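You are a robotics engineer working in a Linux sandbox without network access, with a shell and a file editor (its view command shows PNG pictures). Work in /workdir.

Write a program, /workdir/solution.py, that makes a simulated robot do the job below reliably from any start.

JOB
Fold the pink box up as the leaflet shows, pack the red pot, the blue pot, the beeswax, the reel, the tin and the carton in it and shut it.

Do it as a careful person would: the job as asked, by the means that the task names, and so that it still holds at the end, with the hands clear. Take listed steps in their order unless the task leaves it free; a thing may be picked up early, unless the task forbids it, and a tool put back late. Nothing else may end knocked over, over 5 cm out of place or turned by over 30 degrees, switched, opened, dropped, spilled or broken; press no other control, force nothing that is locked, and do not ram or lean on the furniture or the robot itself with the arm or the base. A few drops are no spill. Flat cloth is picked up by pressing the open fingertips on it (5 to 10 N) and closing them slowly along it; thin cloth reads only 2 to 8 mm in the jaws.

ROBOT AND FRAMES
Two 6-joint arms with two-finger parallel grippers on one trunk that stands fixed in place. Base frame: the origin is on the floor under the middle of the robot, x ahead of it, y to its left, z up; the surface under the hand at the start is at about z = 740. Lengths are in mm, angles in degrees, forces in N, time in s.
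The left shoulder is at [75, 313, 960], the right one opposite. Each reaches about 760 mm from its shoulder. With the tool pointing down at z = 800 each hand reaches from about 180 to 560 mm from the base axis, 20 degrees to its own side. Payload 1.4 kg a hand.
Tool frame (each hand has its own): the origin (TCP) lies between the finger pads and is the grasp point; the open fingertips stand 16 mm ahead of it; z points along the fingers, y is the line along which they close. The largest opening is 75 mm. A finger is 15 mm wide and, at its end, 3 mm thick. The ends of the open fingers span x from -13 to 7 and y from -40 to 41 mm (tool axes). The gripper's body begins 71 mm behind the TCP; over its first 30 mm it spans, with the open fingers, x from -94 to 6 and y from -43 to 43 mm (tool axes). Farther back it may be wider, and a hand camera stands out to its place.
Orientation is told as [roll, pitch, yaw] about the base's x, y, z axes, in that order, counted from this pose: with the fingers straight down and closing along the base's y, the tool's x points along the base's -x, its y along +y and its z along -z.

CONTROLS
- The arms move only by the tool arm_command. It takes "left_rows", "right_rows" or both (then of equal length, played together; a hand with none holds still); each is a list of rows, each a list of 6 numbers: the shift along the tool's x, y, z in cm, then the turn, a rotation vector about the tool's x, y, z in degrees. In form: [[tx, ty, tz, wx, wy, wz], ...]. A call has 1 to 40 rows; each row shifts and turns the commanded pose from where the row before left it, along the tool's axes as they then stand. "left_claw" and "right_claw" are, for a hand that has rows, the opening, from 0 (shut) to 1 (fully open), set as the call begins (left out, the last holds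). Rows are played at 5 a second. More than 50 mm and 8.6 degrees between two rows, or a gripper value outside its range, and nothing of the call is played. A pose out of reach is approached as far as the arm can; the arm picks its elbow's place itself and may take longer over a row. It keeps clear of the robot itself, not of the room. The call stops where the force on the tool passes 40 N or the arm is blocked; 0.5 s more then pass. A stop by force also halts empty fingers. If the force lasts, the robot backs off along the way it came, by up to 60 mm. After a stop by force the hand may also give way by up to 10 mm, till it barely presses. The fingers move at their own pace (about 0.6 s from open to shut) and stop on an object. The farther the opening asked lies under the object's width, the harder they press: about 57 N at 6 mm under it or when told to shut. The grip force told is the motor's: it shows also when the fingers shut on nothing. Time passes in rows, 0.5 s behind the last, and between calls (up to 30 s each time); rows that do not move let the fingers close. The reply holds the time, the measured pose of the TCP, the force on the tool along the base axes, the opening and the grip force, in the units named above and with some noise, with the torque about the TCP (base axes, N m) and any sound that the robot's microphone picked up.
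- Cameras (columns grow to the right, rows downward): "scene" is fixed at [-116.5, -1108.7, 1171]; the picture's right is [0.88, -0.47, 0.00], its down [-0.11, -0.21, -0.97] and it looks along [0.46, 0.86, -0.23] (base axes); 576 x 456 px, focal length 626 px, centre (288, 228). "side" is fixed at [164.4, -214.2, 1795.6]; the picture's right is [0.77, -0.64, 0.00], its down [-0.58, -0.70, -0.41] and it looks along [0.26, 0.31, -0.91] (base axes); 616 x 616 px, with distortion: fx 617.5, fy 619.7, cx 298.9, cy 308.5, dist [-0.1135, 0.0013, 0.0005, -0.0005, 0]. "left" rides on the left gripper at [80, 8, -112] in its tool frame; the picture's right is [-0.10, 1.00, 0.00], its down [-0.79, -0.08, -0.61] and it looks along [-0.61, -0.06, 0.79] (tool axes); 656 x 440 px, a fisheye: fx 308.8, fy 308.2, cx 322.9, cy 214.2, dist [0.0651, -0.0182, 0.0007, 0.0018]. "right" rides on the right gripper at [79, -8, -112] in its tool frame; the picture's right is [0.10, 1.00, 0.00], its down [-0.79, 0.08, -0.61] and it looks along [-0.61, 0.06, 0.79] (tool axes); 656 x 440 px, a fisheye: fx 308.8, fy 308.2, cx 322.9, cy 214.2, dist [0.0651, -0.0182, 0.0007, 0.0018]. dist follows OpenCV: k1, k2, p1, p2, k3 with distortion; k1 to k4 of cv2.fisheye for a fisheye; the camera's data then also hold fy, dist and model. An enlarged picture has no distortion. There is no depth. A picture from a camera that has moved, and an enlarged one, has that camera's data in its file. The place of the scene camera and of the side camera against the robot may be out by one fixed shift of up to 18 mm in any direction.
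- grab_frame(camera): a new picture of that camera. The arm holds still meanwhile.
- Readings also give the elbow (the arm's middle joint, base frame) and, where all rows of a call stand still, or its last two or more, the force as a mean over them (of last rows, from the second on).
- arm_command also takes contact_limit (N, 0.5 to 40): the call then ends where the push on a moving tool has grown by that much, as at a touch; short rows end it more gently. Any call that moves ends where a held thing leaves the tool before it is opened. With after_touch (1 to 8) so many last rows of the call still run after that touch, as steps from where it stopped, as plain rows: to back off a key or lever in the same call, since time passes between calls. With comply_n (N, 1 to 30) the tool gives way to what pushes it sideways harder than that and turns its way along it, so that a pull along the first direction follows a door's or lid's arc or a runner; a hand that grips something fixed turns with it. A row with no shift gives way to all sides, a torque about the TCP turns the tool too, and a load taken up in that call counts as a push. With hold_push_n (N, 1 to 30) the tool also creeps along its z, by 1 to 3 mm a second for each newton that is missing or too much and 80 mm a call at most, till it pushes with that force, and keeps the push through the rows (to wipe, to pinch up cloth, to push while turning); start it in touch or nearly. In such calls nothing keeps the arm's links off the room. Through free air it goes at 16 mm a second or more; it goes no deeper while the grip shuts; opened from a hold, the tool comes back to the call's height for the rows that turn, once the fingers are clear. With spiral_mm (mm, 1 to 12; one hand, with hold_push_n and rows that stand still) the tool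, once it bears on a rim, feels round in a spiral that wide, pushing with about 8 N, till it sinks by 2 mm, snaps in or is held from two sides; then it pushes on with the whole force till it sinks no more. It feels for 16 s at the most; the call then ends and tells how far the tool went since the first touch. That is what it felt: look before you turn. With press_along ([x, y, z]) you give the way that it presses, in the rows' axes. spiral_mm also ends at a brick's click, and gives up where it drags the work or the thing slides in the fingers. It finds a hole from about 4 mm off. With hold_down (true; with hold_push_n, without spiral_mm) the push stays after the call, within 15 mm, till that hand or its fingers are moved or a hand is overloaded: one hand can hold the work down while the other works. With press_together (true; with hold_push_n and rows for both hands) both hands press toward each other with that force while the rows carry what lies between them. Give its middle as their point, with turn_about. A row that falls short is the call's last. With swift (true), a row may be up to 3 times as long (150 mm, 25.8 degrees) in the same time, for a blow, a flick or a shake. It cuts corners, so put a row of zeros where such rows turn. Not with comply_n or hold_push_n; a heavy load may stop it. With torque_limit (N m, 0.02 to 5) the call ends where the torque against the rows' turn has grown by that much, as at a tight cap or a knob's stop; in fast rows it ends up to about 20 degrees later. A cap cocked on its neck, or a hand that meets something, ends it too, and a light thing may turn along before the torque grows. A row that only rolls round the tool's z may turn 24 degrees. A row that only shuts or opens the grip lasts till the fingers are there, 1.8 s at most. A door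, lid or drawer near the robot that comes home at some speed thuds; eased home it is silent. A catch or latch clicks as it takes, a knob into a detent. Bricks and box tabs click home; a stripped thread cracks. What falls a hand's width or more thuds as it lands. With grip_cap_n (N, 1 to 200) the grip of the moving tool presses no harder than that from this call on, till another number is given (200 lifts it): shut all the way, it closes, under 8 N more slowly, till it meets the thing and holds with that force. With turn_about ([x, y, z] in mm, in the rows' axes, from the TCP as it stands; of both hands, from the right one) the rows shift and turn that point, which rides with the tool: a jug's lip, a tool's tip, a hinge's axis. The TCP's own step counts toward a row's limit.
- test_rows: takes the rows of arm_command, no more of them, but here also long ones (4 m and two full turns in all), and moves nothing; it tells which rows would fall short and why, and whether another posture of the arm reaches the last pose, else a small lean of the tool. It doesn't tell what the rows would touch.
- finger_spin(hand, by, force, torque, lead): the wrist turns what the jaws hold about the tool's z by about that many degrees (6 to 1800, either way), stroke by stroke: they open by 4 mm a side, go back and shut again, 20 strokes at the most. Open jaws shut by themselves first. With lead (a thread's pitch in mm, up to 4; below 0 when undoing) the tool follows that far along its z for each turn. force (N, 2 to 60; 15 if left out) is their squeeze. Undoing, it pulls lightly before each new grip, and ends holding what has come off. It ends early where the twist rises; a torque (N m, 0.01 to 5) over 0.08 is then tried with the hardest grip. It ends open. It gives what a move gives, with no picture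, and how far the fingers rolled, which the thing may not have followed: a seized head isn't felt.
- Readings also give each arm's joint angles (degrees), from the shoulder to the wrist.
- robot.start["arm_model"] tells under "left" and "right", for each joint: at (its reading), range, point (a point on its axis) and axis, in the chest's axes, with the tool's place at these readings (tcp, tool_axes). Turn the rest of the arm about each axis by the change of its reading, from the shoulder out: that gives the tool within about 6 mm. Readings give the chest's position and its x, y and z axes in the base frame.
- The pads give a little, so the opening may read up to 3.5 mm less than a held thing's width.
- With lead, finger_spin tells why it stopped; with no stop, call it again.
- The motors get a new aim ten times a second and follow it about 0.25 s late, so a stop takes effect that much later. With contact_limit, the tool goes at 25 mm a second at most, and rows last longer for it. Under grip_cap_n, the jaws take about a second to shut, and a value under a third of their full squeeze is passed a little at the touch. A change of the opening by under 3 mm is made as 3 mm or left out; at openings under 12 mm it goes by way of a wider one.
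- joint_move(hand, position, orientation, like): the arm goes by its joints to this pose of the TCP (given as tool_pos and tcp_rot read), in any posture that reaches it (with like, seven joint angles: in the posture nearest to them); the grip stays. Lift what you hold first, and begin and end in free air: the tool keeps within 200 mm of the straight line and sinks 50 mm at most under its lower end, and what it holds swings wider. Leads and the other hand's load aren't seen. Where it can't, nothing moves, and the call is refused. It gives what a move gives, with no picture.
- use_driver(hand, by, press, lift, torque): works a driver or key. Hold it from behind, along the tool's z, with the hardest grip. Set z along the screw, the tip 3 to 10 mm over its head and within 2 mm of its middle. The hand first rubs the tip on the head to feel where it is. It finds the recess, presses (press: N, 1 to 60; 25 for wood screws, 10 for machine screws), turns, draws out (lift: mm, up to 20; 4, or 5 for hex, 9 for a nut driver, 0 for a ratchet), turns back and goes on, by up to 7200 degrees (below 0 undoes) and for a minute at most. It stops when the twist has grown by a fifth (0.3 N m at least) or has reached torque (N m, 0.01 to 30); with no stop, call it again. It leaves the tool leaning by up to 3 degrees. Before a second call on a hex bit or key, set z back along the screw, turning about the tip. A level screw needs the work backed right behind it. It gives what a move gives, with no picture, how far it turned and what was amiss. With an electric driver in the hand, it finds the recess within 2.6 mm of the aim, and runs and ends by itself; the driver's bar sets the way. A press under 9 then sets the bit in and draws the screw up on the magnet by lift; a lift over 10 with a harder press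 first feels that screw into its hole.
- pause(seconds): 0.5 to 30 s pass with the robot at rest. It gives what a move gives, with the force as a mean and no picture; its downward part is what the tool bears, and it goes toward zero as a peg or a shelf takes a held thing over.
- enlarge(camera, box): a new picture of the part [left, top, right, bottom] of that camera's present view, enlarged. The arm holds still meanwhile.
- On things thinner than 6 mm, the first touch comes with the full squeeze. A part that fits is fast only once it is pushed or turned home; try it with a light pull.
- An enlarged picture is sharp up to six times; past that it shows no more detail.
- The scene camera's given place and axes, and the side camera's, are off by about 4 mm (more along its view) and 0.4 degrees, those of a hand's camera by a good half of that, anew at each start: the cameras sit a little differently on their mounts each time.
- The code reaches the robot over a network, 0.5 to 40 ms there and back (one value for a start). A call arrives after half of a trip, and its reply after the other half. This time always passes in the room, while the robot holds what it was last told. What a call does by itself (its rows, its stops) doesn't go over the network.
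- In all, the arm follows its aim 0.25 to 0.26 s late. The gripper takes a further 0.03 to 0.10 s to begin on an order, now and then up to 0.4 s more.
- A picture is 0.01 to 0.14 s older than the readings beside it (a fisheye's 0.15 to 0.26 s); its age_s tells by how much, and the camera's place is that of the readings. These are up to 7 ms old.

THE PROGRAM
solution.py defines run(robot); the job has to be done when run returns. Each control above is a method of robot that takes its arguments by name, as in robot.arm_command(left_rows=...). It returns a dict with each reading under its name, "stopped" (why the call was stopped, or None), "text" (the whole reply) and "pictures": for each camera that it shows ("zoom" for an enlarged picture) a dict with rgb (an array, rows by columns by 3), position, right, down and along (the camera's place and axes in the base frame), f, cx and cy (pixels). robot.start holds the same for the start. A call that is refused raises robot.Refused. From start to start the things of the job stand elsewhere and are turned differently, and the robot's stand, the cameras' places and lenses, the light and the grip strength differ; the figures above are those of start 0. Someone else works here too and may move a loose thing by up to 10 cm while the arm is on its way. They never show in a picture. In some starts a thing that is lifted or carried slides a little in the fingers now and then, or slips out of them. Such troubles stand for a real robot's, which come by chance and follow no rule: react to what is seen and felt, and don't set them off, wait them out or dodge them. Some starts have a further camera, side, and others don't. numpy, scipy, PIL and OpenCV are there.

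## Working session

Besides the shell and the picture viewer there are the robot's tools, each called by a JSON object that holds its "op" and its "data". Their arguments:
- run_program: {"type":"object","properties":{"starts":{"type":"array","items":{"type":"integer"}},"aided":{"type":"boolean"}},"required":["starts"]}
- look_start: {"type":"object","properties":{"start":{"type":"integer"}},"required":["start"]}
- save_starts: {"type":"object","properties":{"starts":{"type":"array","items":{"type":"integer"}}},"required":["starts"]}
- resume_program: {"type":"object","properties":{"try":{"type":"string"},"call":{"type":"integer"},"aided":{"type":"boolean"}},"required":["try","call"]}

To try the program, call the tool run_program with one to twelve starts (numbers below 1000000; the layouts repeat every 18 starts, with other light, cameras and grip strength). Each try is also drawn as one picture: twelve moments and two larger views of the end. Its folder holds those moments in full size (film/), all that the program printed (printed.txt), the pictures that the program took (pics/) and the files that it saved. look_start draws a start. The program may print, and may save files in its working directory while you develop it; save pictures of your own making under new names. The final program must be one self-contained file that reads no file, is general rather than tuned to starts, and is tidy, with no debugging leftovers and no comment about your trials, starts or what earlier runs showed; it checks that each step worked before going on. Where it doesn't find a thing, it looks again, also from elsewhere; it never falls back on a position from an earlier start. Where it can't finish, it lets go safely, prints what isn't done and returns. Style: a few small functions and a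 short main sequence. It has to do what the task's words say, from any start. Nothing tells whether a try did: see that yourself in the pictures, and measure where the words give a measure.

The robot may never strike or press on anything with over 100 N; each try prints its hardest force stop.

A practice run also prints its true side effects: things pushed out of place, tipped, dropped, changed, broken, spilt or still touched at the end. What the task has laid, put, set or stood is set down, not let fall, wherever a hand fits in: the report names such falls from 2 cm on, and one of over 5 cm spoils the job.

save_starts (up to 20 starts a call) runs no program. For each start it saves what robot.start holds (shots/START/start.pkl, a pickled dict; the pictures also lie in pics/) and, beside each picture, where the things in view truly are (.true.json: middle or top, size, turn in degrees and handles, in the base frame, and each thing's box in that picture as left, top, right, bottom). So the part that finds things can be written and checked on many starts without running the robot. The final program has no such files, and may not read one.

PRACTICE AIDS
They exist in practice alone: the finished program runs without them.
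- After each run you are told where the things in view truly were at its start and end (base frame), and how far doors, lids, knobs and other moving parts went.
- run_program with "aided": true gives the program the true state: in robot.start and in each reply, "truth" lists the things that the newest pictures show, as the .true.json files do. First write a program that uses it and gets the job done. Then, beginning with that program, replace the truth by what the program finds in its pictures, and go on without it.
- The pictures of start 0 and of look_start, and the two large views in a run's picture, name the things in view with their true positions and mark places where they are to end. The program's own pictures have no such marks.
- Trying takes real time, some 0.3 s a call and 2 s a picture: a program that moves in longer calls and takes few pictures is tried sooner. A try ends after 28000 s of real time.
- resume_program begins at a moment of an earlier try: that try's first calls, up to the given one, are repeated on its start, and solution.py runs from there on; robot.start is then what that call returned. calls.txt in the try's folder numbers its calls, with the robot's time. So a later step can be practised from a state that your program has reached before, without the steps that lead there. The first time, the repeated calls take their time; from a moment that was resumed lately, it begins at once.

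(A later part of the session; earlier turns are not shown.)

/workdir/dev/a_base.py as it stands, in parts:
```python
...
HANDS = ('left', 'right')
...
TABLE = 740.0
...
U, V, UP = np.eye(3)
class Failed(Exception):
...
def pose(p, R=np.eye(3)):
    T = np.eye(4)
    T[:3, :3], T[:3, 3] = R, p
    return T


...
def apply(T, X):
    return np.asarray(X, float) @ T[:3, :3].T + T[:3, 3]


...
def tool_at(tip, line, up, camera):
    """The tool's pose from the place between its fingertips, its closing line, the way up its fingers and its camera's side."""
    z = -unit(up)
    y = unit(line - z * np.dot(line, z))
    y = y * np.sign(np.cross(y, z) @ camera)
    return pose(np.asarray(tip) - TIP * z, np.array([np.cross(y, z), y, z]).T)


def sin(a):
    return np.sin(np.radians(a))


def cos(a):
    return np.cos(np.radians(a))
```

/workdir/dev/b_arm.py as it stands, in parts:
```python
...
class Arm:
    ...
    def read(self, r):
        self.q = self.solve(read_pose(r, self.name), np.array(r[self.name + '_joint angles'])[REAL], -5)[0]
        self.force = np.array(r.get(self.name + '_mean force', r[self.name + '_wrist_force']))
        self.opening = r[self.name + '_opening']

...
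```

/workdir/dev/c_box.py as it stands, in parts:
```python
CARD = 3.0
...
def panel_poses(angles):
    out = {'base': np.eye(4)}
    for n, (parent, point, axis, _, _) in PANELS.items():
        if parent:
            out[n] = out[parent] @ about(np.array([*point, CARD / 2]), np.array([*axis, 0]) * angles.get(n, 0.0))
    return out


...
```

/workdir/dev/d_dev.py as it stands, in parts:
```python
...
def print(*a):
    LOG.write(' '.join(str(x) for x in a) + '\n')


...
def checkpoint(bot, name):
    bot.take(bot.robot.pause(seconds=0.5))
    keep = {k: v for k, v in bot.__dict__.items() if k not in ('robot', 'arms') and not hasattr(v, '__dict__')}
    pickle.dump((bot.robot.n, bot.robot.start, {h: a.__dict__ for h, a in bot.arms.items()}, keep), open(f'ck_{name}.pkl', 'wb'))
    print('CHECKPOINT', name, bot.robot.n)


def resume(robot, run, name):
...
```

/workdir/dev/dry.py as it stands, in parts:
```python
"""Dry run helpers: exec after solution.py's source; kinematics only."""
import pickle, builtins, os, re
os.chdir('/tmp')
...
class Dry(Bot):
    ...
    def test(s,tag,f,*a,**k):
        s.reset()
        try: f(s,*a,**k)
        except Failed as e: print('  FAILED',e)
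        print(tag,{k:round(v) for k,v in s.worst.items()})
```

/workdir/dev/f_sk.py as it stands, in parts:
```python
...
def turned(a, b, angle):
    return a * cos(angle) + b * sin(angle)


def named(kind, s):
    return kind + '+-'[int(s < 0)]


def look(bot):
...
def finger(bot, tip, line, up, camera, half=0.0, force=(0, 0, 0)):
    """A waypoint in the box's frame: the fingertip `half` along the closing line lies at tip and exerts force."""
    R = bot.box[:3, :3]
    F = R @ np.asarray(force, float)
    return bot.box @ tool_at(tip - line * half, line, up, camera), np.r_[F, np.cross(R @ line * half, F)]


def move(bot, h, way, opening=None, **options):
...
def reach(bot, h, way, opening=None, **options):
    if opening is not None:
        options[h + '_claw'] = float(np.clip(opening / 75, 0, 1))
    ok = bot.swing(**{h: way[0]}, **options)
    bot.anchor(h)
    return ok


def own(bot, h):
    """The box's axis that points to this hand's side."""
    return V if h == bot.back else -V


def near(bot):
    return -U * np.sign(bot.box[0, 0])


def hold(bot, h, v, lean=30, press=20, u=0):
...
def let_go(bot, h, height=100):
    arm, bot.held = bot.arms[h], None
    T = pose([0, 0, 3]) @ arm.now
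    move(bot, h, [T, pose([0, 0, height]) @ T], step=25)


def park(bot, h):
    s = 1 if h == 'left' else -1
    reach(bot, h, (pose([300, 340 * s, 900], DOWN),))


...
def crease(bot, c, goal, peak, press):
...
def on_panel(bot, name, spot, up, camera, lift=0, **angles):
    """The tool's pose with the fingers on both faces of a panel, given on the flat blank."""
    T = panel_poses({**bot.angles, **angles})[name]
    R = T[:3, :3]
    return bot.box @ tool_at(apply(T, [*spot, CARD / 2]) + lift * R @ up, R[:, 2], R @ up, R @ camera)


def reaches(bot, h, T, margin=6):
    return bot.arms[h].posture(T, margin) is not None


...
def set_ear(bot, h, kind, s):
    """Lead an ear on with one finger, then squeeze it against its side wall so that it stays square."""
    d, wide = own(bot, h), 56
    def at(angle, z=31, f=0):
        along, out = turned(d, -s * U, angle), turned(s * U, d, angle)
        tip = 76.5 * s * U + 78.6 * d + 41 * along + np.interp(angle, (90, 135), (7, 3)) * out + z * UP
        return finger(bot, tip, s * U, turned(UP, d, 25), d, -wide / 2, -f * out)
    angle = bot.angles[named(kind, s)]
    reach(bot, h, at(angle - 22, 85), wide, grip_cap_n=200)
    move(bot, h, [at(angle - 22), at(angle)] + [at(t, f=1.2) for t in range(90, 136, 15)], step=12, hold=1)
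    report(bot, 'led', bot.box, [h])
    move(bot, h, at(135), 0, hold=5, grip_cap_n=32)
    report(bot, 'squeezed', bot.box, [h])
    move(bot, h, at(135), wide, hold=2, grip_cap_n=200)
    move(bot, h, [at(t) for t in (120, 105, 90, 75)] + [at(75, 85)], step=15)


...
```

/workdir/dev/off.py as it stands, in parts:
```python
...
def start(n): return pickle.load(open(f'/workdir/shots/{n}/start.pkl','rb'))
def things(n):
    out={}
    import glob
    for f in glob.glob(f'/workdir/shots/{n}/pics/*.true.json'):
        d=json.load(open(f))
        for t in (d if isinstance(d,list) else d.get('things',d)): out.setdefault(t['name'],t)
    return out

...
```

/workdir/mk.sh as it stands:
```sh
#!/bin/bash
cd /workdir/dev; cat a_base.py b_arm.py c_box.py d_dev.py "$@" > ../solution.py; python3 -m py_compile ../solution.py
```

{"op": "resume_program", "data": {"try": "044_start7", "call": 174, "aided": true}}

```text
start 7: the program ran to its end; ended at 436 s after 124 calls; force stops 0; side effects: kit box is still touched; picture: runs/057_start7/film.png
truly, at the start (base frame, mm): pink box middle [412.0, -73.0, 741.0], turned 14.0 degrees; red pot middle [551.0, 137.0, 751.0], turned 111.0 degrees; pink box inside top [412.0, -72.0, 743.0], turned 14.0 degrees; blue pot middle [646.0, 150.0, 751.0], turned 173.0 degrees; beeswax middle [608.0, -199.0, 749.0], turned 101.0 degrees; reel middle [554.0, 213.0, 750.0], turned -159.0 degrees; tin middle [645.0, -263.0, 749.0], turned -57.0 degrees; carton middle [617.0, -20.0, 750.0], turned -153.0 degrees; teal peg bar middle [436.0, -628.0, 753.0], turned -87.0 degrees; pink box left lid wing middle [275.0, 109.0, 741.0], turned to 0.0 degrees (shut 90.0, open 0.0); pink box lid middle [363.0, 127.0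, 741.0], turned to 0.0 degrees (shut 90.0, open 0.0); pink peg bar middle [486.0, -632.0, 753.0], turned 88.0 degrees; pink box lid flap middle [341.0, 220.0, 741.0], turned to 0.0 degrees (shut 90.0, open 0.0); pink box right lid wing middle [451.0, 152.0, 741.0], turned to 0.0 degrees (shut 90.0, open 0.0); pink box left back ear middle [290.0, 5.0, 741.0], turned to 0.0 degrees (shut 90.0, open 0.0); pink peg bar middle [536.0, -628.0, 753.0], turned -89.0 degrees
truly, at the end (base frame, mm): pink box middle [384.0, -59.0, 741.0], turned 3.0 degrees; red pot middle [551.0, 137.0, 751.0], turned 111.0 degrees; pink box inside top [384.0, -57.0, 743.0], turned 3.0 degrees; blue pot middle [646.0, 150.0, 751.0], turned 173.0 degrees; beeswax middle [608.0, -199.0, 749.0], turned 101.0 degrees; reel middle [554.0, 213.0, 750.0], turned -159.0 degrees; tin middle [645.0, -263.0, 749.0], turned -57.0 degrees; carton middle [617.0, -20.0, 750.0], turned -153.0 degrees; pink box inner wall middle [390.0, -201.0, 792.0], turned to 8.9 degrees (shut 90.0, open 0.0); pink box right back ear middle [431.0, 24.0, 767.0], turned to 85.5 degrees (shut 90.0, open 0.0); pink box left side middle [306.0, -63.0, 766.0], turned to 87.5 degrees (shut 90.0, open 0.0); pink box back wall middle [379.0, 47.0, 741.0], turned to 0.1 degrees (shut 90.0, open 0.0); pink box right side middle [462.0, -55.0, 766.0], turned to 86.4 degrees (shut 90.0, open 0.0); pink box wall top middle [389.0, -182.0, 772.0], turned to 1.4 degrees (shut 90.0, open 0.0); pink box left front ear middle [339.0, -142.0, 767.0], turned to 85.1 degrees (shut 90.0, open 0.0); pink box left back ear middle [289.0, 39.0, 765.0], turned to -28.3 degrees (shut 90.0, open 0.0)
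truly, parts that move: pink box left lid wing turns from 90 (shut) to 0 (open) degrees: 0 at the start, 0 to 0.1 on the way, 0.1 at the end; pink box lid turns from 90 (shut) to 0 (open) degrees: 0 at the start, -0.3 to 0.2 on the way, 0 at the end; pink box lid flap turns from 90 (shut) to 0 (open) degrees: 0 at the start, 0 to 0.1 on the way, 0.1 at the end; pink box right lid wing turns from 90 (shut) to 0 (open) degrees: 0 at the start, 0 to 0.3 on the way, 0.3 at the end; pink box left back ear turns from 90 (shut) to 0 (open) degrees: 0 at the start, -39.8 to 0 on the way, -28.3 at the end; pink box left side turns from 90 (shut) to 0 (open) degrees: 92.7 at the start, 84.4 to 92.7 on the way, 87.5 at the end; pink box left front ear turns from 90 (shut) to 0 (open) degrees: -39.8 at the start, -39.8 to 164.5 on the way, 85.1 at the end; pink box back wall turns from 90 (shut) to 0 (open) degrees: 0.2 at the start, -0.6 to 0.2 on the way, 0.1 at the end
```

```bash
cd /workdir; cat runs/057*/log.txt
```

```text
hold l (-7,116,-4) d(-7,3,-7) e(7,10,-4) F(-1,1,-21) o0 | [385, -60, 741, 3] 
   look t=232 (385.0, -60.0, 741.0, 3.0, 0) fear+=-19 side+=88 bear-=-40 side-=93 bear+=-14 fear-=-40
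pinched -19 r (90,-118,31) d(-1,-0,-1) e(5,-0,-1) F(1,1,-2) o2 | [385, -60, 742, 3] 
turned 145 r (54,-46,32) d(0,-1,-1) e(-2,-4,4) F(-3,-2,-1) o2 | [385, -60, 741, 3] fear+=145.0
turned 75 r (36,-89,33) d(-1,-0,0) e(2,2,-0) F(2,2,-1) o2 | [385, -60, 742, 3] fear+=75.8
led r (77,-51,33) d(4,0,2) e(7,-11,-2) F(3,1,-0) o56 | [385, -60, 741, 3] fear+=139.0 side+=85.1
squeezed r (75,-55,32) d(1,-3,1) e(-4,-5,1) F(2,1,-1) o6 | [385, -60, 742, 3] fear+=172.0 side+=90.4
   look t=263 (385.0, -60.0, 741.0, 3.0, 0) fear+=87 side+=88 bear-=-40 side-=93 bear+=-14 fear-=-40
pinched -5 r (-81,-122,32) d(-3,-2,-1) e(-2,3,2) F(2,-1,-0) o2 | [382, -60, 742, 2] fear-=-3.9
turned 145 r (-52,-43,30) d(-0,2,-0) e(2,-6,-8) F(-2,-2,3) o2 | [384, -61, 741, 3] fear-=143.8 side-=91.1
turned 75 r (-35,-91,30) d(0,-2,0) e(-2,-8,5) F(-2,-1,2) o2 | [384, -61, 742, 3] fear-=75.4
led r (-79,-52,31) d(-6,-1,-0) e(3,7,-1) F(-2,1,1) o56 | [384, -61, 741, 3] fear-=144.0 side-=89.2
squeezed r (-75,-55,30) d(-2,-3,-1) e(-4,-3,-4) F(-1,0,1) o12 | [384, -61, 741, 3] fear-=164.5 side-=84.4
hold r (-6,-116,-4) d(-6,-4,-7) e(-7,7,-0) F(-1,1,-23) o0 | [384, -61, 742, 3] fear-=85.0 side+=86.8 side-=85.4
   look t=315 (384.0, -61.0, 742.0, 3.0, 0) top=1 fear+=87 side+=87 bear-=-40 side-=85 bear+=-14 fear-=85
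pinched -14 l (86,119,32) d(-2,0,0) e(1,5,3) F(-1,0,-1) o2 | [384, -61, 741, 3] 
turned 145 l (53,48,35) d(-1,3,2) e(2,3,0) F(0,-1,0) o2 | [384, -61, 742, 3] bear+=144.9
turned 75 l (37,91,35) d(-2,1,1) e(1,5,1) F(2,-2,0) o2 | [384, -61, 742, 3] bear+=75.4
led l (78,51,33) d(5,-1,2) e(-2,-10,0) F(-1,-1,-0) o56 | [384, -61, 742, 3] bear+=142.1
squeezed l (74,54,31) d(0,2,0) e(6,0,5) F(1,-1,-1) o8 | [384, -61, 741, 3] bear+=172.0 side+=89.5
   look t=346 (384.0, -61.0, 741.0, 3.0, 0) top=1 fear+=87 side+=86 bear-=-40 side-=85 bear+=86 fear-=85
pinched 25 l (-66,121,32) d(-5,5,-1) e(8,11,-6) F(2,-2,-1) o0 | [384, -61, 741, 3] bear-=-28.3
turned 145 l (-56,47,34) d(-1,2,0) e(4,2,2) F(1,-3,-0) o0 | [384, -60, 741, 3] bear-=-28.3
turned 75 l (-41,90,36) d(-2,0,1) e(1,1,-2) F(-2,3,1) o0 | [384, -60, 741, 3] bear-=-28.3
led l (-78,47,31) d(-5,-5,0) e(-9,6,-5) F(2,-3,-0) o56 | [384, -60, 741, 3] bear-=-28.2 side-=87.5
squeezed l (-74,51,31) d(-0,-1,-0) e(1,-1,3) F(1,-2,-0) o16 | [384, -60, 741, 3] bear-=-28.2 side-=87.5
   look t=387 (384.0, -60.0, 742.0, 3.0, 0) top=1 fear+=87 side+=86 bear-=75 side-=88 bear+=86 fear-=85
CHECKPOINT ears 263
hold l (-6,23,-2) d(-6,3,-5) e(7,7,-1) F(0,-1,-19) o0 | [384, -60, 741, 3] bear-=-28.2
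pry r (-6,-157,-3) d(-6,-5,-4) e(-14,10,4) F(0,1,-16) o58 | [384, -60, 741, 3] 
rolled 9 r (-6,-156,4) d(-6,-5,-4) e(-12,14,-0) F(0,0,-16) o54 | [384, -60, 741, 3] inner=7.9 top=8.3
rolled 19 r (-7,-156,8) d(-7,-8,-4) e(-18,13,-0) F(-0,1,-16) o48 | [384, -60, 741, 3] inner=14.7 top=11.4
rolled 28 r (-8,-152,11) d(-8,-10,-3) e(-17,13,-2) F(3,3,-15) o47 | [384, -60, 741, 3] inner=25.0 top=11.4
   stop: stopped in row 4 (right hand): the held thing left the tool; the commanded pose is now the measured one []
   look t=419 (384.0, -59.0, 741.0, 3.0, 0) inner=8 fear+=87 side+=86 bear-=75 side-=88 bear+=86 fear-=85
edge r (4,-157,27) d(4,-9,-3) e(-20,-15,-2) F(-3,5,-4) o75 | [384, -59, 741, 3] 
front r (-0,-143,53) d(-0,-2,-1) e(-8,-3,0) F(-3,3,4) o75 | [384, -59, 741, 3] front=11.7 inner=14.1 top=6.4
front r (1,-126,60) d(1,-8,-4) e(-17,-6,-3) F(-3,5,2) o75 | [384, -59, 741, 3] front=20.2 inner=16.2 top=8.8
front r (3,-96,64) d(3,-9,0) e(-15,-7,-10) F(-2,7,-0) o75 | [384, -59, 741, 3] front=44.8 top=2.7
front r (3,-66,73) d(3,-1,7) e(-1,-5,-5) F(-1,3,-1) o75 | [384, -59, 741, 3] fear-=88.6 front=79.6
front rest r (-1,-179,85) d(-1,1,-1) e(-1,3,2) F(3,-1,-0) o75 | [384, -59, 741, 3] bear-=-28.3
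   look t=434 (384.0, -59.0, 741.0, 3.0, 0) top=1 inner=9 fear+=87 side+=86 bear-=-28 side-=88 bear+=86 fear-=85
CHECKPOINT raised 297
CHECKPOINT tray 298
```

```bash
cd /workdir; cat > /tmp/t4.py <<'E'
exec(open('/workdir/dev/off.py').read())
N=['red pot','blue pot','beeswax','reel','tin','carton']
for n in range(18):
    t=things(n); s=start(n)
    c=s['pictures']['scene']
    row=[]
    for k in N:
        if k in t:
            p=np.array(t[k]['centre'][:2]); d=min(np.linalg.norm(p-[60,300]),np.linalg.norm(p-[60,-300]))
            row.append(f'{p[0]:.0f},{p[1]:.0f}:{d:.0f}')
        else: row.append('-')
    print(n,' '.join(row),'| scene',np.round(c['position']).astype(int),round(c['f']),c['rgb'].shape[:2],'side' in s['pictures'])
print(things(7)['carton'], things(7)['pink box inside'] if 'pink box inside' in things(7) else '')
E
python3 /tmp/t4.py; cat dev/e6.py | head -60
```

```text
0 537,235:481 512,352:455 591,-194:541 608,58:599 535,51:536 607,-77:591 | scene [ -116 -1109  1171] 626 (456, 576) True
1 639,81:619 632,-15:639 605,-109:577 597,172:552 530,-170:488 640,-225:585 | scene [ 149  705 1098] 527 (456, 576) True
2 702,137:662 625,-87:604 581,-231:526 727,-65:707 650,-266:591 575,-318:515 | scene [ 219  722 1028] 612 (456, 576) True
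3 600,360:543 676,117:643 611,-129:577 589,82:572 605,296:545 639,-10:648 | scene [ 210 -607 1155] 540 (456, 576) True
4 560,60:555 561,-37:566 541,-313:481 577,238:521 576,-145:539 666,-89:642 | scene [ 278  682 1217] 567 (456, 576) True
5 597,183:550 603,39:602 510,-207:460 564,111:538 611,-105:584 537,-111:513 | scene [ -19 -756 1236] 626 (456, 576) True
6 603,-155:562 656,-3:666 564,-310:504 617,156:575 617,-226:562 563,-53:560 | scene [ 174 -713 1216] 512 (456, 576) True
7 551,137:517 646,150:605 608,-199:557 554,213:502 645,-263:586 617,-20:623 | scene [ 254  711 1125] 582 (456, 576) True
8 560,324:501 518,-55:519 541,-195:492 422,-47:442 593,135:558 611,-126:578 | scene [ 177 -895 1091] 626 (456, 576) True
9 523,231:468 585,121:555 546,-232:491 559,-3:581 618,-243:561 573,-173:528 | scene [ 159  669 1203] 601 (456, 576) True
10 520,87:507 618,-32:619 597,-348:539 644,39:640 636,-142:597 597,-238:541 | scene [  96 -808 1080] 626 (456, 576) True
11 547,51:547 491,-21:513 432,-231:378 560,-120:531 303,-294:243 479,-148:446 | scene [ 143 -728 1129] 587 (456, 576) True
12 505,179:461 501,-157:464 439,-246:383 536,-9:558 536,-76:526 546,-291:486 | scene [ 572 -767 1244] 571 (456, 576) True
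13 666,247:608 684,-33:679 643,-243:586 586,102:562 755,-243:697 690,-113:657 | scene [ 171 -740 1134] 526 (456, 576) True
14 436,96:428 499,-81:491 481,-156:445 466,20:493 560,40:564 500,-267:441 | scene [ 720 -996 1348] 626 (456, 576) True
15 595,-12:608 632,244:575 653,-191:603 719,375:663 609,-107:582 610,83:591 | scene [  42  802 1126] 556 (456, 576) True
16 476,275:417 627,-89:605 689,-218:634 616,245:559 667,145:626 596,100:572 | scene [-264 -967 1369] 626 (456, 576) True
17 406,26:441 499,-97:484 435,-55:448 482,64:484 568,-268:509 557,-331:498 | scene [ 220 -902 1136] 589 (456, 576) True
{'name': 'carton', 'centre': [617.0, -20.0, 750.0], 'size': [50.0, 34.0, 21.0], 'yaw': -153.0, 'tilt': 0, 'foot_top_z': [740.0, 761.0], 'box': [286, 208, 305, 238]} {'name': 'pink box inside', 'top': [412.0, -72.0, 743.0], 'size': [126.0, 126.0], 'yaw': 14.0}

UP = np.array([0, 0, 1.0])
U, V = np.array([1.0, 0, 0]), np.array([0, 1.0, 0])
SIDE = {'left': 1, 'right': -1}


def state(bot):
    return true_box(bot.reply), truth(bot.reply)[1]


def finger(B, tip, y, z, at=0.0, force=(0, 0, 0)):
    """A waypoint in the box's frame: the point `at` along the closing line lies at tip and exerts force."""
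    T = B @ tool_at(tip, y, z)
    T = T @ pose([0, -at, 0])
    F = B[:3, :3] @ np.asarray(force, float)
    return T, np.r_[F, np.cross(T[:3, 1] * at, F)]


def hold(bot, h, u, v, lean=30, press=22):
    B, _ = state(bot)
    z = -UP * cos(lean) - SIDE[h] * V * sin(lean)
    at = lambda height, f=0: finger(B, [u, v, height], V, z, 0, [0, 0, -f])
    bot.swing(**{h: at(100)[0], h + '_claw': 0})
    bot.go(**{h: [at(15), at(3), at(3, press)]}, step=20, hold=1)
    report(bot, 'hold', B, [h])


def let_go(bot, h):
    T = bot.arms[h].now
    bot.go(**{h: [bot.arms[h].goal, pose([0, 0, 100]) @ T]}, step=25)


def raise_side(bot, h, s, peak, v=-20, tilt=25, roll=6, N=7):
    B, ang = state(bot)
    name = 'side' + '+-'[s < 0]
    o, e = s * U, SIDE[h] * V
    y = -SIDE[h] * -U
    n = o * cos(roll) - UP * sin(roll)
    y = n * np.sign(n @ y)
    z = -(UP * cos(roll) + o * sin(roll)) * cos(tilt) - e * sin(tilt)
    side = 37.5 * np.sign(n @ y)
    hinge = o * 76.5 + [0, v, 1.5]
    def at(r, t, push=0, turn=0, off=0, dz=0, down=0):
        w, m = o * cos(t) + UP * sin(t), UP * cos(t) - o * sin(t)
        return finger(B, hinge + r * w - off * m + UP * (dz + 5.5 * sin(tilt)), y, z, side, -push * w + turn * m - down * UP)
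    th = ang[name]
    if th < 15:
        bot.swing(**{h: at(58, 0, dz=70)[0], h + '_claw': 1})
        bot.go(**{h: [at(58, 0, dz=8), at(58, 0, dz=-1.5, down=3)]}, step=15, hold=1)
        report(bot, 'down', B, [h])
        bot.go(**{h: at(48, 0, N, dz=-1.5, down=2)}, hold=1)
        report(bot, 'edge', B)
        for t in (6, 10, 15, 20, 25, 30, 35, 45):
            bot.go(**{h: at(48, t, N, t / 20, 1.5)})
            report(bot, f't{t}', B, [h])
            pass
            if t > 20 and state(bot)[1][name] < 2: break
        else:
            bot.go(**{h: [at(46, 55, 3, 2, 2), at(40, 70, 0, 2, 3)]})
        report(bot, 'lifted', B)
```

View /workdir/runs/057_start7/film.png

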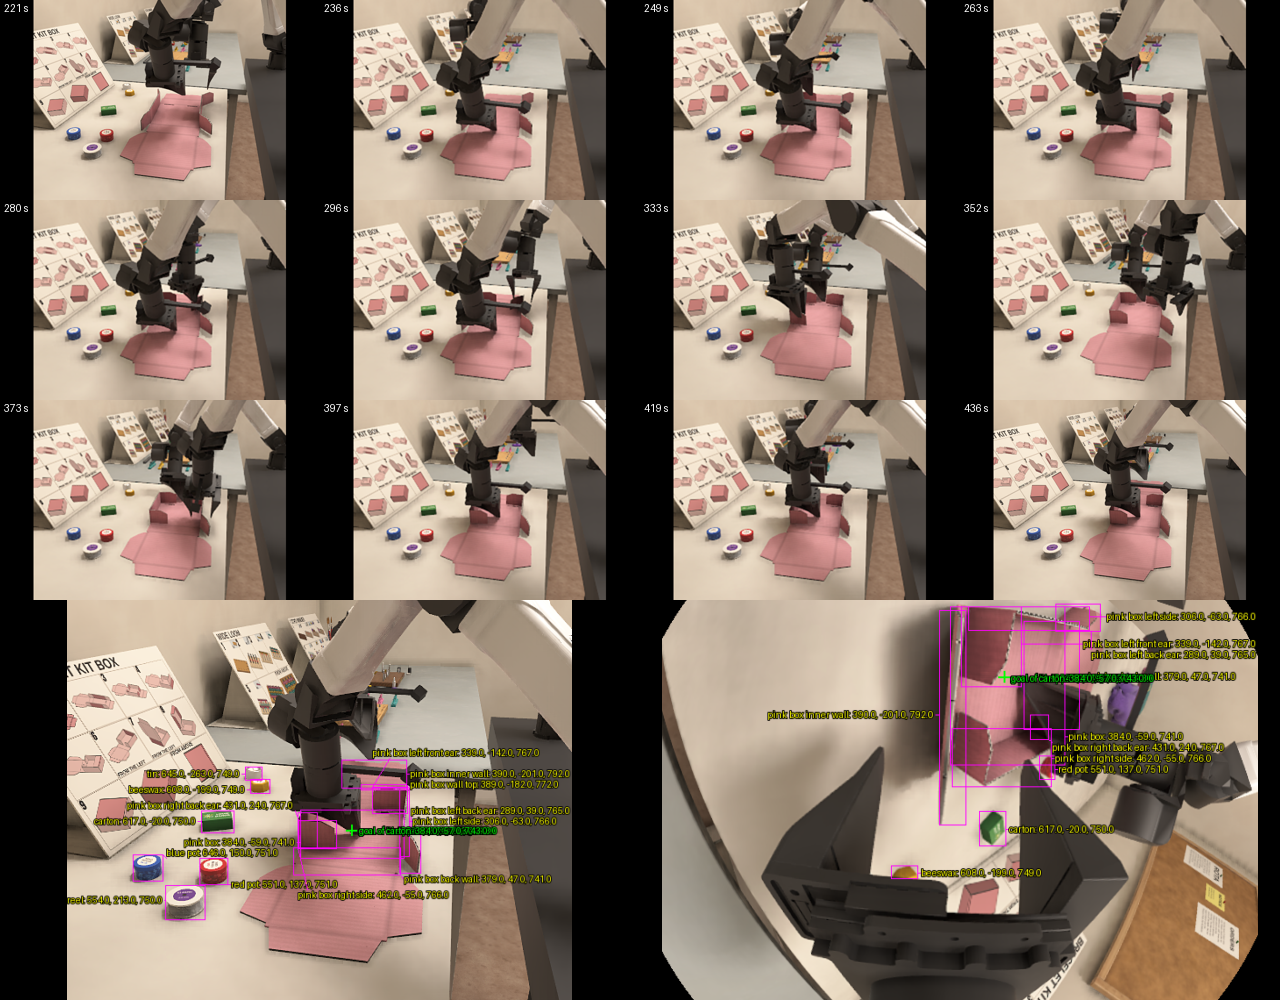

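```bash
cd /workdir; cat > dev/h_pack.py <<'E'


# name: width between the jaws, height, place in the box
GOODS = {'red pot': (38, 22, (31, 47)), 'blue pot': (38, 22, (-30, 47)), 'beeswax': (37, 18, (-30, 1)),
         'reel': (46, 20, (31, -1)), 'tin': (35, 19, (31, -45)), 'carton': (50, 21, (-30, -44))}
LEAN = 20


def heading(angle):
    return turned(U, V, angle)


def bearing(d):
    return np.degrees(np.arctan2(d[1], d[0]))


def clasp(spot, toward, lean, floor=0.0, lift=0.0):
    """The tool's pose round a thing at spot, leaning toward its camera's side."""
    side = heading(toward)
    up = turned(UP, side, lean)
    tip = np.array([*spot[:2], TABLE + floor + lift + 10]) - up * (7.5 - 5.5 * sin(lean)) / cos(lean)
    return tool_at(tip, np.cross(UP, side), up, side)


def find(bot, name):
    t = next(x for x in bot.robot.start['truth'] if x['name'] == name)
    return bot.moved.get(name, (np.array(t['centre'][:2]), t['yaw']))


def choose_clasp(bot, name, spot, yaw):
    hands = sorted(HANDS, key=lambda h: np.linalg.norm(spot - bot.arms[h].points[0][:2]))
    for lean in (LEAN, 30, 38, 45):
        for h in hands:
            home = bearing(bot.arms[h].points[0][:2] - spot)
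            step = {'carton': 180 if lean == LEAN else 90, 'beeswax': 60}.get(name)
            ways = yaw + 90 + np.arange(0, 360, step) if step else home + np.arange(-90, 91, 15)
            for toward in sorted(ways, key=lambda t: -cos(t - home)):
                if reaches(bot, h, clasp(spot, toward, lean), 3) and reaches(bot, h, clasp(spot, toward, lean, lift=40), 3):
                    return h, toward, lean
    raise Failed(f'the {name} is out of reach')


def pack(bot, name):
    width, height, place = GOODS[name]
    while True:
        spot, yaw = find(bot, name)
        h, toward, lean = choose_clasp(bot, name, spot, yaw)
        at = lambda z: clasp(spot, toward, lean, lift=z)
        reach(bot, h, (at(70),), 75, grip_cap_n=200)
        move(bot, h, [at(30), at(0)], step=15)
        move(bot, h, at(0), 0, hold=5, grip_cap_n=20)
        held = bot.arms[h].opening
        report(bot, f'{name} {h} {toward:.0f} {lean}', bot.box, [h])
        if lean == LEAN:
            goal, to, floor = apply(bot.box, [*place, 0]), bearing(bot.box[:3, :3] @ own(bot, h)), CARD
        else:
            goal, floor = apply(bot.box, -40 * near(bot) + (370 if h == bot.back else -170) * V), 0
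            to = bearing(bot.arms[h].points[0] - goal)
        on = lambda z: clasp(goal, to, lean, floor, z)
        move(bot, h, [at(62), on(62)], step=25)
        move(bot, h, [on(10), on(0)], step=12, hold=1)
        report(bot, 'down', bot.box, [h])
        move(bot, h, on(0), held + 10, hold=2, grip_cap_n=200)
        move(bot, h, on(80), step=20)
        if lean == LEAN:
            return park(bot, h)
        bot.moved[name] = goal[:2], yaw + to - toward
E
cat > dev/e7.py <<'E'
def run(robot):
    bot = resume(robot, '050', 'flap')
    bot.moved = {}
    let_go(bot, 'right')
    park(bot, 'left')
    hold(bot, 'right', -20)
    look(bot)
    for s in (1, -1):
        set_ear(bot, 'left', 'bear', s)
    park(bot, 'left')
    let_go(bot, 'right')
    park(bot, 'right')
    look(bot)
    for name in GOODS:
        pack(bot, name)
    look(bot)
    checkpoint(bot, 'packed')
E
./mk.sh f_sk.py g_lid.py h_pack.py e7.py
cat > /tmp/t3.py <<'E'
exec(open('/workdir/dev/dry.py').read())
for n in (7,2,13,15,3):
  b=Dry(n,(384,-60,3)); b.moved={}
  b.robot.start['truth']=list(things(n).values())
  def report(bot,tag,*a):
      if tag!='down': print('   ',tag)
  for k in GOODS: b.test(k,pack,k)
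E
python3 /tmp/t3.py 2>&1 | paste -s -d' ' | sed 's/} /}\n/g'; tail -12 runs/050*/log.txt
```

```text
Traceback (most recent call last):   File "/tmp/t3.py", line 4, in <module>     b.robot.start['truth']=list(things(n).values())                                 ~~~~~~^^^   File "<string>", line 6, in things NameError: name 'json' is not defined. Did you forget to import 'json'?
f=14 l (-2,215,6) d(-2,-2,-6) e(-8,5,2) F(1,-2,-13) o75 | [373, -56, 741, 0] flap=172.0
   look t=616 (373.0, -56.0, 742.0, 0.0, 0) front=89 top=90 inner=89 wing+=95 flap=95 fear+=90 side+=89 bear-=80 side-=89 bear+=79 fear-=90 wing-=98
hold r (-3,-33,-1) d(-3,-3,-4) e(-5,5,-1) F(-0,0,-14) o0 | [373, -56, 741, 0] 
   look t=626 (373.0, -56.0, 741.0, 0.0, 0) front=89 top=90 inner=89 wing+=95 flap=95 fear+=90 side+=89 bear-=80 side-=89 bear+=79 fear-=90 wing-=98
CHECKPOINT flap 443
pinched l (-72,225,16) d(-2,0,-1) e(-1,3,6) F(-0,-1,-1) o2 | [373, -56, 741, 1] 
raised 30 l (-72,198,82) d(-2,0,-4) e(-1,1,5) F(3,-1,3) o2 | [373, -56, 742, 0] lid=10.0
raised 60 l (-73,150,127) d(-3,10,-7) e(17,8,10) F(2,-5,4) o2 | [373, -56, 746, 0] lid=33.6 top=88.2
```

```bash
cd /workdir; sed -i 's/import pickle, builtins, os, re/import pickle, builtins, os, re, json/' dev/dry.py; python3 /tmp/t3.py 2>&1 | paste -s -d' ' | sed 's/} /}\n/g' | sed "s/'//g"
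```

```text
    red pot left 162 20 red pot {margin: 8, plate: 115, hands: 405, off: 0, rows: 56}
    blue pot left 166 30     blue pot left -178 20 blue pot {margin: 31, plate: 67, hands: 377, off: 0, rows: 97}
    beeswax right 191 20 beeswax {margin: 15, plate: 106, hands: 295, off: 0, rows: 65}
    reel left 170 20 reel {margin: 31, plate: 115, hands: 176, off: 0, rows: 57}
    tin right -176 30     tin right -169 20 tin {margin: 31, plate: 94, hands: 338, off: 0, rows: 92}
    carton right 207 38     carton right -439 20 carton {margin: 25, plate: 86, hands: 339, off: 0, rows: 105}
    red pot left 166 45     red pot left -178 20 red pot {margin: 15, plate: 54, hands: 113, off: 0, rows: 103}
    blue pot right -159 30     blue pot right -169 20 blue pot {margin: 16, plate: 94, hands: 249, off: 0, rows: 93}
    beeswax right 527 20 beeswax {margin: 31, plate: 106, hands: 295, off: 0, rows: 63}
  FAILED the reel is out of reach reel {margin: 99, plate: 999, hands: 999, off: 0, rows: 0}
    tin right -177 30     tin right -169 20 tin {margin: 31, plate: 94, hands: 338, off: 0, rows: 93}
    carton right 94 20 carton {margin: 12, plate: 102, hands: 339, off: 0, rows: 81}
    red pot left 175 30     red pot left -178 20 red pot {margin: 10, plate: 67, hands: 59, off: 0, rows: 98}
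    blue pot right -157 45     blue pot right -169 20 blue pot {margin: 12, plate: 81, hands: 249, off: 0, rows: 101}
    beeswax right 195 30     beeswax right -169 20 beeswax {margin: 31, plate: 94, hands: 295, off: 0, rows: 93}
    reel left 159 20 reel {margin: 29, plate: 115, hands: 176, off: 0, rows: 59}
  FAILED the tin is out of reach tin {margin: 99, plate: 999, hands: 999, off: 0, rows: 0}
    carton right 176 45     carton right -169 20 carton {margin: 30, plate: 81, hands: 339, off: 0, rows: 102}
    red pot right -152 30     red pot right -169 20 red pot {margin: 16, plate: 94, hands: 94, off: 0, rows: 102}
  FAILED the left hand does not reach [629. 244. 829.] blue pot {margin: 99, plate: 999, hands: 999, off: 0, rows: 0}
    beeswax right 539 30     beeswax right -169 20 beeswax {margin: 31, plate: 94, hands: 123, off: 0, rows: 94}
    reel left -174 45     reel left -178 20 reel {margin: 12, plate: 54, hands: 176, off: 0, rows: 103}
    tin right -161 30     tin right -169 20 tin {margin: 31, plate: 94, hands: 338, off: 0, rows: 93}
    carton left 183 30     carton left -178 20 carton {margin: 31, plate: 67, hands: 132, off: 0, rows: 102}
    red pot left -174 20 red pot {margin: 14, plate: 115, hands: -2, off: 0, rows: 66}
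    blue pot left 163 38     blue pot left -178 20 blue pot {margin: 28, plate: 58, hands: -22, off: 0, rows: 102}
    beeswax right 201 30     beeswax right -169 20 beeswax {margin: 19, plate: 94, hands: 295, off: 0, rows: 90}
  FAILED the left hand does not reach [586.  83. 829.] reel {margin: 99, plate: 999, hands: 999, off: 0, rows: 0}
    tin left 180 20 tin {margin: 28, plate: 115, hands: 135, off: 0, rows: 65}
  FAILED the right hand does not reach [634. -14. 828.] carton {margin: 99, plate: 999, hands: 999, off: 0, rows: 0}
```

```bash
cd /workdir; python3 - <<'E'
s=open('dev/h_pack.py').read()
s=s.replace("def clasp(spot, toward, lean, floor=0.0, lift=0.0):","def clasp(spot, toward, lean, lift=0.0, back=0.0):")
s=s.replace("tip = np.array([*spot[:2], TABLE + floor + lift + 10]) - up * (7.5 - 5.5 * sin(lean)) / cos(lean)","tip = np.array([*spot[:2], TABLE + lift + 10]) + up * (back - 7.5 + 5.5 * sin(lean)) / cos(lean)")
s=s.replace("clasp(spot, toward, lean, lift=40), 3)","clasp(spot, toward, lean, back=70), 3)")
s=s.replace("at = lambda z: clasp(spot, toward, lean, lift=z)","at = lambda z: clasp(spot, toward, lean, back=z)")
s=s.replace("clasp(goal, to, lean, floor, z)","clasp(goal, to, lean, floor + z)")
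open('dev/h_pack.py','w').write(s)
E
./mk.sh f_sk.py g_lid.py h_pack.py e7.py; python3 /tmp/t3.py 2>&1 | grep FAIL
```

```text
  FAILED the reel is out of reach
  FAILED the tin is out of reach
```

{"op": "resume_program", "data": {"try": "050_start7", "call": 443, "aided": true}}

```text
start 7: the program ran to its end; ended at 849 s after 105 calls; force stops 0; side effects: none; picture: runs/058_start7/film.png
truly, at the start (base frame, mm): pink box middle [412.0, -73.0, 741.0], turned 14.0 degrees; red pot middle [551.0, 137.0, 751.0], turned 111.0 degrees; pink box inside top [412.0, -72.0, 743.0], turned 14.0 degrees; blue pot middle [646.0, 150.0, 751.0], turned 173.0 degrees; beeswax middle [608.0, -199.0, 749.0], turned 101.0 degrees; reel middle [554.0, 213.0, 750.0], turned -159.0 degrees; tin middle [645.0, -263.0, 749.0], turned -57.0 degrees; carton middle [617.0, -20.0, 750.0], turned -153.0 degrees; teal peg bar middle [436.0, -628.0, 753.0], turned -87.0 degrees; pink box left lid wing middle [275.0, 109.0, 741.0], turned to 0.0 degrees (shut 90.0, open 0.0); pink box lid middle [363.0, 127.0, 741.0], turned to 0.0 degrees (shut 90.0, open 0.0); pink peg bar middle [486.0, -632.0, 753.0], turned 88.0 degrees; pink box lid flap middle [341.0, 220.0, 741.0], turned to 0.0 degrees (shut 90.0, open 0.0); pink box right lid wing middle [451.0, 152.0, 741.0], turned to 0.0 degrees (shut 90.0, open 0.0); pink box left back ear middle [290.0, 5.0, 741.0], turned to 0.0 degrees (shut 90.0, open 0.0); pink peg bar middle [536.0, -628.0, 753.0], turned -89.0 degrees
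truly, at the end (base frame, mm): pink box middle [371.0, -58.0, 741.0], turned 0.0 degrees; red pot middle [400.0, -2.0, 754.0], turned 42.0 degrees; pink box inside top [371.0, -56.0, 743.0], turned 0.0 degrees; blue pot middle [340.0, 3.0, 754.0], turned 99.0 degrees; beeswax middle [338.0, -66.0, 752.0], turned -179.0 degrees; reel middle [402.0, -51.0, 753.0], turned 120.0 degrees; tin middle [399.0, -109.0, 752.0], turned 30.0 degrees; carton middle [337.0, -109.0, 753.0], turned -1.0 degrees; pink box lid flap middle [371.0, 223.0, 761.0], turned to 95.4 degrees (shut 90.0, open 0.0); pink box left lid wing middle [301.0, 152.0, 760.0], turned to 98.1 degrees (shut 90.0, open 0.0); pink box wall top middle [371.0, -136.0, 790.0], turned to 89.7 degrees (shut 90.0, open 0.0); pink box front wall middle [371.0, -140.0, 766.0], turned to 89.4 degrees (shut 90.0, open 0.0); pink box lid middle [371.0, 148.0, 741.0], turned to 0.0 degrees (shut 90.0, open 0.0); pink box inner wall middle [371.0, -133.0, 766.0], turned to 89.5 degrees (shut 90.0, open 0.0); pink box right lid wing middle [441.0, 152.0, 760.0], turned to 95.2 degrees (shut 90.0, open 0.0); pink box left side middle [294.0, -58.0, 766.0], turned to 89.1 degrees (shut 90.0, open 0.0)
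truly, parts that move: pink box left lid wing turns from 90 (shut) to 0 (open) degrees: 0 at the start, 0 to 98.1 on the way, 98.1 at the end; pink box lid turns from 90 (shut) to 0 (open) degrees: 0 at the start, 0 to 0 on the way, 0 at the end; pink box lid flap turns from 90 (shut) to 0 (open) degrees: 0 at the start, 0 to 95.4 on the way, 95.4 at the end; pink box right lid wing turns from 90 (shut) to 0 (open) degrees: 0 at the start, 0 to 95.2 on the way, 95.2 at the end; pink box left back ear turns from 90 (shut) to 0 (open) degrees: 0 at the start, 0 to 157.9 on the way, 84.3 at the end; pink box inner wall turns from 90 (shut) to 0 (open) degrees: 89.4 at the start, 89.4 to 89.5 on the way, 89.5 at the end; pink box front wall turns from 90 (shut) to 0 (open) degrees: 89.4 at the start, 89.4 to 89.4 on the way, 89.4 at the end; pink box wall top turns from 90 (shut) to 0 (open) degrees: 89.8 at the start, 89.7 to 89.8 on the way, 89.7 at the end
```

```bash
cd /workdir; cat runs/058*/log.txt
```

```text
hold r (-3,-24,-4) d(-3,-4,-7) e(-9,-3,6) F(1,-1,-24) o0 | [373, -57, 741, 1] 
   look t=637 (373.0, -57.0, 741.0, 1.0, 0) front=89 top=90 inner=89 wing+=95 flap=95 fear+=90 side+=89 bear-=80 side-=89 bear+=79 fear-=90 wing-=98
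led l (78,51,33) d(5,-1,2) e(-9,-10,-1) F(3,-3,-0) o56 | [373, -57, 741, 1] bear+=144.6
squeezed l (70,53,31) d(-3,1,0) e(3,7,1) F(2,-2,-1) o16 | [373, -57, 741, 1] bear+=159.4
led l (-77,50,32) d(-4,-2,1) e(-8,5,-3) F(1,-3,-0) o56 | [373, -57, 741, 1] bear-=138.5
squeezed l (-72,51,31) d(2,-1,-0) e(-1,-4,2) F(1,-2,-1) o16 | [373, -57, 741, 1] bear-=157.9
   look t=668 (373.0, -57.0, 741.0, 1.0, 0) front=89 top=90 inner=89 wing+=95 flap=95 fear+=90 side+=89 bear-=80 side-=89 bear+=79 fear-=90 wing-=98
red pot left 162 20 l (183,191,3) d(-0,0,-1) e(-1,-1,3) F(2,-1,-1) o36 | [373, -57, 741, 1] bear+=83.9
down l (27,46,9) d(-4,1,1) e(2,5,2) F(-1,0,-3) o36 | [373, -57, 741, 1] bear+=83.9 bear-=84.4
blue pot left 166 30 l (278,202,4) d(-1,1,-1) e(-0,3,3) F(5,-2,-0) o36 | [373, -57, 741, 1] bear+=83.9
down l (41,369,5) d(-1,-1,0) e(-2,2,-2) F(2,0,-5) o36 | [373, -57, 741, 1] 
blue pot left -178 20 l (42,369,2) d(0,-1,-3) e(-3,1,-2) F(2,0,-0) o36 | [373, -57, 741, 1] 
down l (-33,47,7) d(-3,2,-0) e(2,4,-1) F(-0,-0,-5) o36 | [373, -57, 741, 1] bear+=83.9 bear-=84.4
beeswax right 191 20 r (235,-147,3) d(1,-2,-1) e(4,-1,-3) F(3,1,-0) o33 | [373, -57, 741, 1] 
down r (-34,1,7) d(-4,-2,0) e(-1,6,-3) F(0,1,-4) o33 | [373, -57, 741, 1] bear-=84.4
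reel left 170 20 l (188,267,3) d(1,1,-1) e(-2,-1,3) F(2,-1,-1) o45 | [373, -57, 741, 1] bear+=83.9
down l (29,-3,10) d(-2,0,2) e(-1,4,-0) F(-1,-0,-4) o45 | [373, -57, 741, 1] bear+=83.9 bear-=84.4
tin right -176 30 r (269,-213,4) d(-2,-3,-2) e(-1,3,-5) F(2,0,-1) o34 | [373, -57, 741, 1] 
down r (39,-171,4) d(-4,-2,-1) e(0,5,-4) F(1,1,-3) o34 | [373, -57, 741, 1] 
tin right -168 20 r (43,-170,4) d(1,-0,-1) e(-0,-1,-6) F(1,0,-1) o34 | [373, -57, 741, 1] 
down r (28,-44,7) d(-3,-1,-1) e(-1,6,-4) F(0,1,-3) o34 | [373, -57, 741, 1] bear+=83.9 bear-=84.4
carton right 207 30 r (245,32,3) d(-1,-2,-2) e(0,4,-4) F(2,1,-1) o33 | [373, -57, 741, 1] bear+=83.9
down r (37,-170,2) d(-6,-1,-3) e(-1,8,-0) F(-1,-1,-1) o33 | [373, -57, 741, 1] 
carton right -258 20 r (36,-174,1) d(-4,-2,-4) e(-2,5,-3) F(1,-0,-1) o49 | [373, -57, 741, 1] 
down r (-33,-45,5) d(-3,-2,-2) e(-1,6,-2) F(-2,0,-0) o49 | [373, -57, 741, 1] bear+=83.9 bear-=84.4
   look t=848 (371.0, -58.0, 741.0, 0.0, 0) front=89 top=90 inner=90 wing+=95 flap=95 fear+=90 side+=89 bear-=80 side-=89 bear+=79 fear-=90 wing-=98
CHECKPOINT packed 548
```

```bash
cd /workdir; sed -i 's/move(bot, h, at(135), 0, hold=5, grip_cap_n=32)/move(bot, h, at(135), 0, hold=5)/' dev/f_sk.py; cat > dev/g_lid.py <<'E'


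def grip_front(bot, h):
    at = lambda z, f=0: finger(bot, np.array([0, -78.5, z]), V, UP, near(bot), 0, -f * UP)
    reach(bot, h, at(100), 28, grip_cap_n=200)
    move(bot, h, [at(60), at(27)], step=15)
    move(bot, h, at(27), 0, hold=3)
    move(bot, h, at(27, 6))
    bot.held = h, at(27, 6)
    report(bot, 'gripped', bot.box, [h])


def free_front(bot, h):
    at = lambda z: finger(bot, np.array([0, -78.5, z]), V, UP, near(bot))
    bot.held = None
    move(bot, h, at(27), 28, hold=2)
    move(bot, h, [at(62), finger(bot, np.array([0, -140, 70]), V, turned(UP, -V, 20), near(bot))], step=20)


def raise_back(bot, h):
    """Take a wing of the lid and stand the back wall up with it."""
    s = np.sign(near(bot)[0])
    name = named('wing', s)
    def at(t, lift=0):
        return on_panel(bot, name, (s * 88, 205), turned(s * U, V, 42 + max(0, t - 45)), V - s * U, lift, back=0.65 * t, lid=0.35 * t)
    reach(bot, h, (at(0, 70),), 30, grip_cap_n=200)
    move(bot, h, at(0), step=15)
    move(bot, h, at(0), 0, hold=3)
    report(bot, 'pinched', bot.box, [h])
    for a, b in ((0, 30), (30, 55), (55, 78), (78, 35)):
        move(bot, h, [at(t) for t in np.linspace(a, b, 6)[1:]], hold=1)
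        report(bot, f'raised {b}', bot.box, [h])
        look(bot)
    move(bot, h, at(35), 30, hold=1)
    move(bot, h, at(35, 70), step=15)


def behind(bot, back, lid, s, off=0, f=0):
    """The shut fingers on the lid's outer face, s from its crease."""
    T = panel_poses({'back': back, 'lid': lid})['lid']
    lean = np.clip(140 - back - lid, 8, 70)
    return finger(bot, apply(T, [0, 129.5 + s, -off]), V, turned(UP, V, lean), near(bot), 0, f * T[:3, 2])


def push_lid(bot, h, other):
    back, lid = bot.angles['back'], bot.angles['lid']
    first = behind(bot, back, lid, 130, 22)[0]
    away = pose(-70 * first[:3, 2]) @ first
    reach(bot, h, (pose([0, 0, 100]) @ away,), 0)
    move(bot, h, [away, first])
    for b, l, s, f in ((40, 22, 125, 0.5), (55, 30, 110, 1), (70, 35, 90, 1.5)):
        move(bot, h, behind(bot, b, l, s, 0, f), step=10, hold=1)
        report(bot, f'push {b} {l}', bot.box, [h])
        look(bot)
    free_front(bot, other)
    stop = lambda x, z: finger(bot, np.array([0, -83 - x, z]), V, turned(UP, -V, 35), near(bot))
    move(bot, other, [stop(40, 30), stop(1, 30)], 0, step=15)
    checkpoint(bot, 'upright')
    for b, l, s, f in ((85, 45, 90, 2), (90, 60, 90, 2), (90, 72, 90, 2), (90, 82, 90, 2), (90, 90, 90, 2), (90, 90, 90, 10)):
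        move(bot, h, behind(bot, b, l, s, 0, f), step=10, hold=1)
        report(bot, f'push {b} {l}', bot.box, [h])
    look(bot)
    checkpoint(bot, 'pressed')
    for off in (4, 10, 25, 60):
        move(bot, h, behind(bot, 90, 90, 90, off), step=10, hold=1)
        report(bot, 'off', bot.box, [h])
    look(bot)
E
cat > dev/e7.py <<'E'
def run(robot):
    bot = resume(robot, '058', 'packed')
    grip_front(bot, 'right')
    raise_back(bot, 'left')
    look(bot)
    checkpoint(bot, 'lifted')
    push_lid(bot, 'left', 'right')
E
./mk.sh f_sk.py g_lid.py h_pack.py e7.py
cat > /tmp/t3.py <<'E'
exec(open('/workdir/dev/dry.py').read())
def checkpoint(*a): pass
b=Dry(7,(371,-58,0),**{'wing-':98,'wing+':95,'flap':95})
b.test('park',park,'left')
b.test('grip',grip_front,'right'); b.test('raise',raise_back,'left'); b.angles.update(back=24,lid=9); b.test('push',push_lid,'left','right')
E
python3 /tmp/t3.py
```

```text
park {'margin': 7, 'plate': 115, 'hands': 503, 'off': 0, 'rows': 7}
grip {'margin': 15, 'plate': 90, 'hands': 378, 'off': 14, 'rows': 24}
raise {'margin': 26, 'plate': 59, 'hands': 60, 'off': 0, 'rows': 50}
  FAILED the left hand does not reach [371. 270. 942.]
push {'margin': 99, 'plate': 999, 'hands': 999, 'off': 0, 'rows': 0}
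```

```bash
cd /workdir; python3 - <<'E'
s=open('dev/g_lid.py').read()
s=s.replace("""    return finger(bot, apply(T, [0, 129.5 + s, -off]), V, turned(UP, V, lean), near(bot), 0, f * T[:3, 2])""","""    side = turned(V, near(bot), np.clip(95 - back - lid, 0, 35))
    return finger(bot, apply(T, [0, 129.5 + s, -off]), side, turned(UP, side, lean), near(bot), 0, f * T[:3, 2])""")
s=s.replace("away = pose(-70 * first[:3, 2]) @ first","away = pose(70 * bot.box[:3, 1]) @ first")
open('dev/g_lid.py','w').write(s)
E
./mk.sh f_sk.py g_lid.py h_pack.py e7.py; python3 /tmp/t3.py
```

```text
park {'margin': 7, 'plate': 115, 'hands': 503, 'off': 0, 'rows': 7}
grip {'margin': 15, 'plate': 90, 'hands': 378, 'off': 14, 'rows': 24}
raise {'margin': 26, 'plate': 59, 'hands': 60, 'off': 0, 'rows': 50}
push {'margin': 19, 'plate': 25, 'hands': 62, 'off': 45, 'rows': 103}
```

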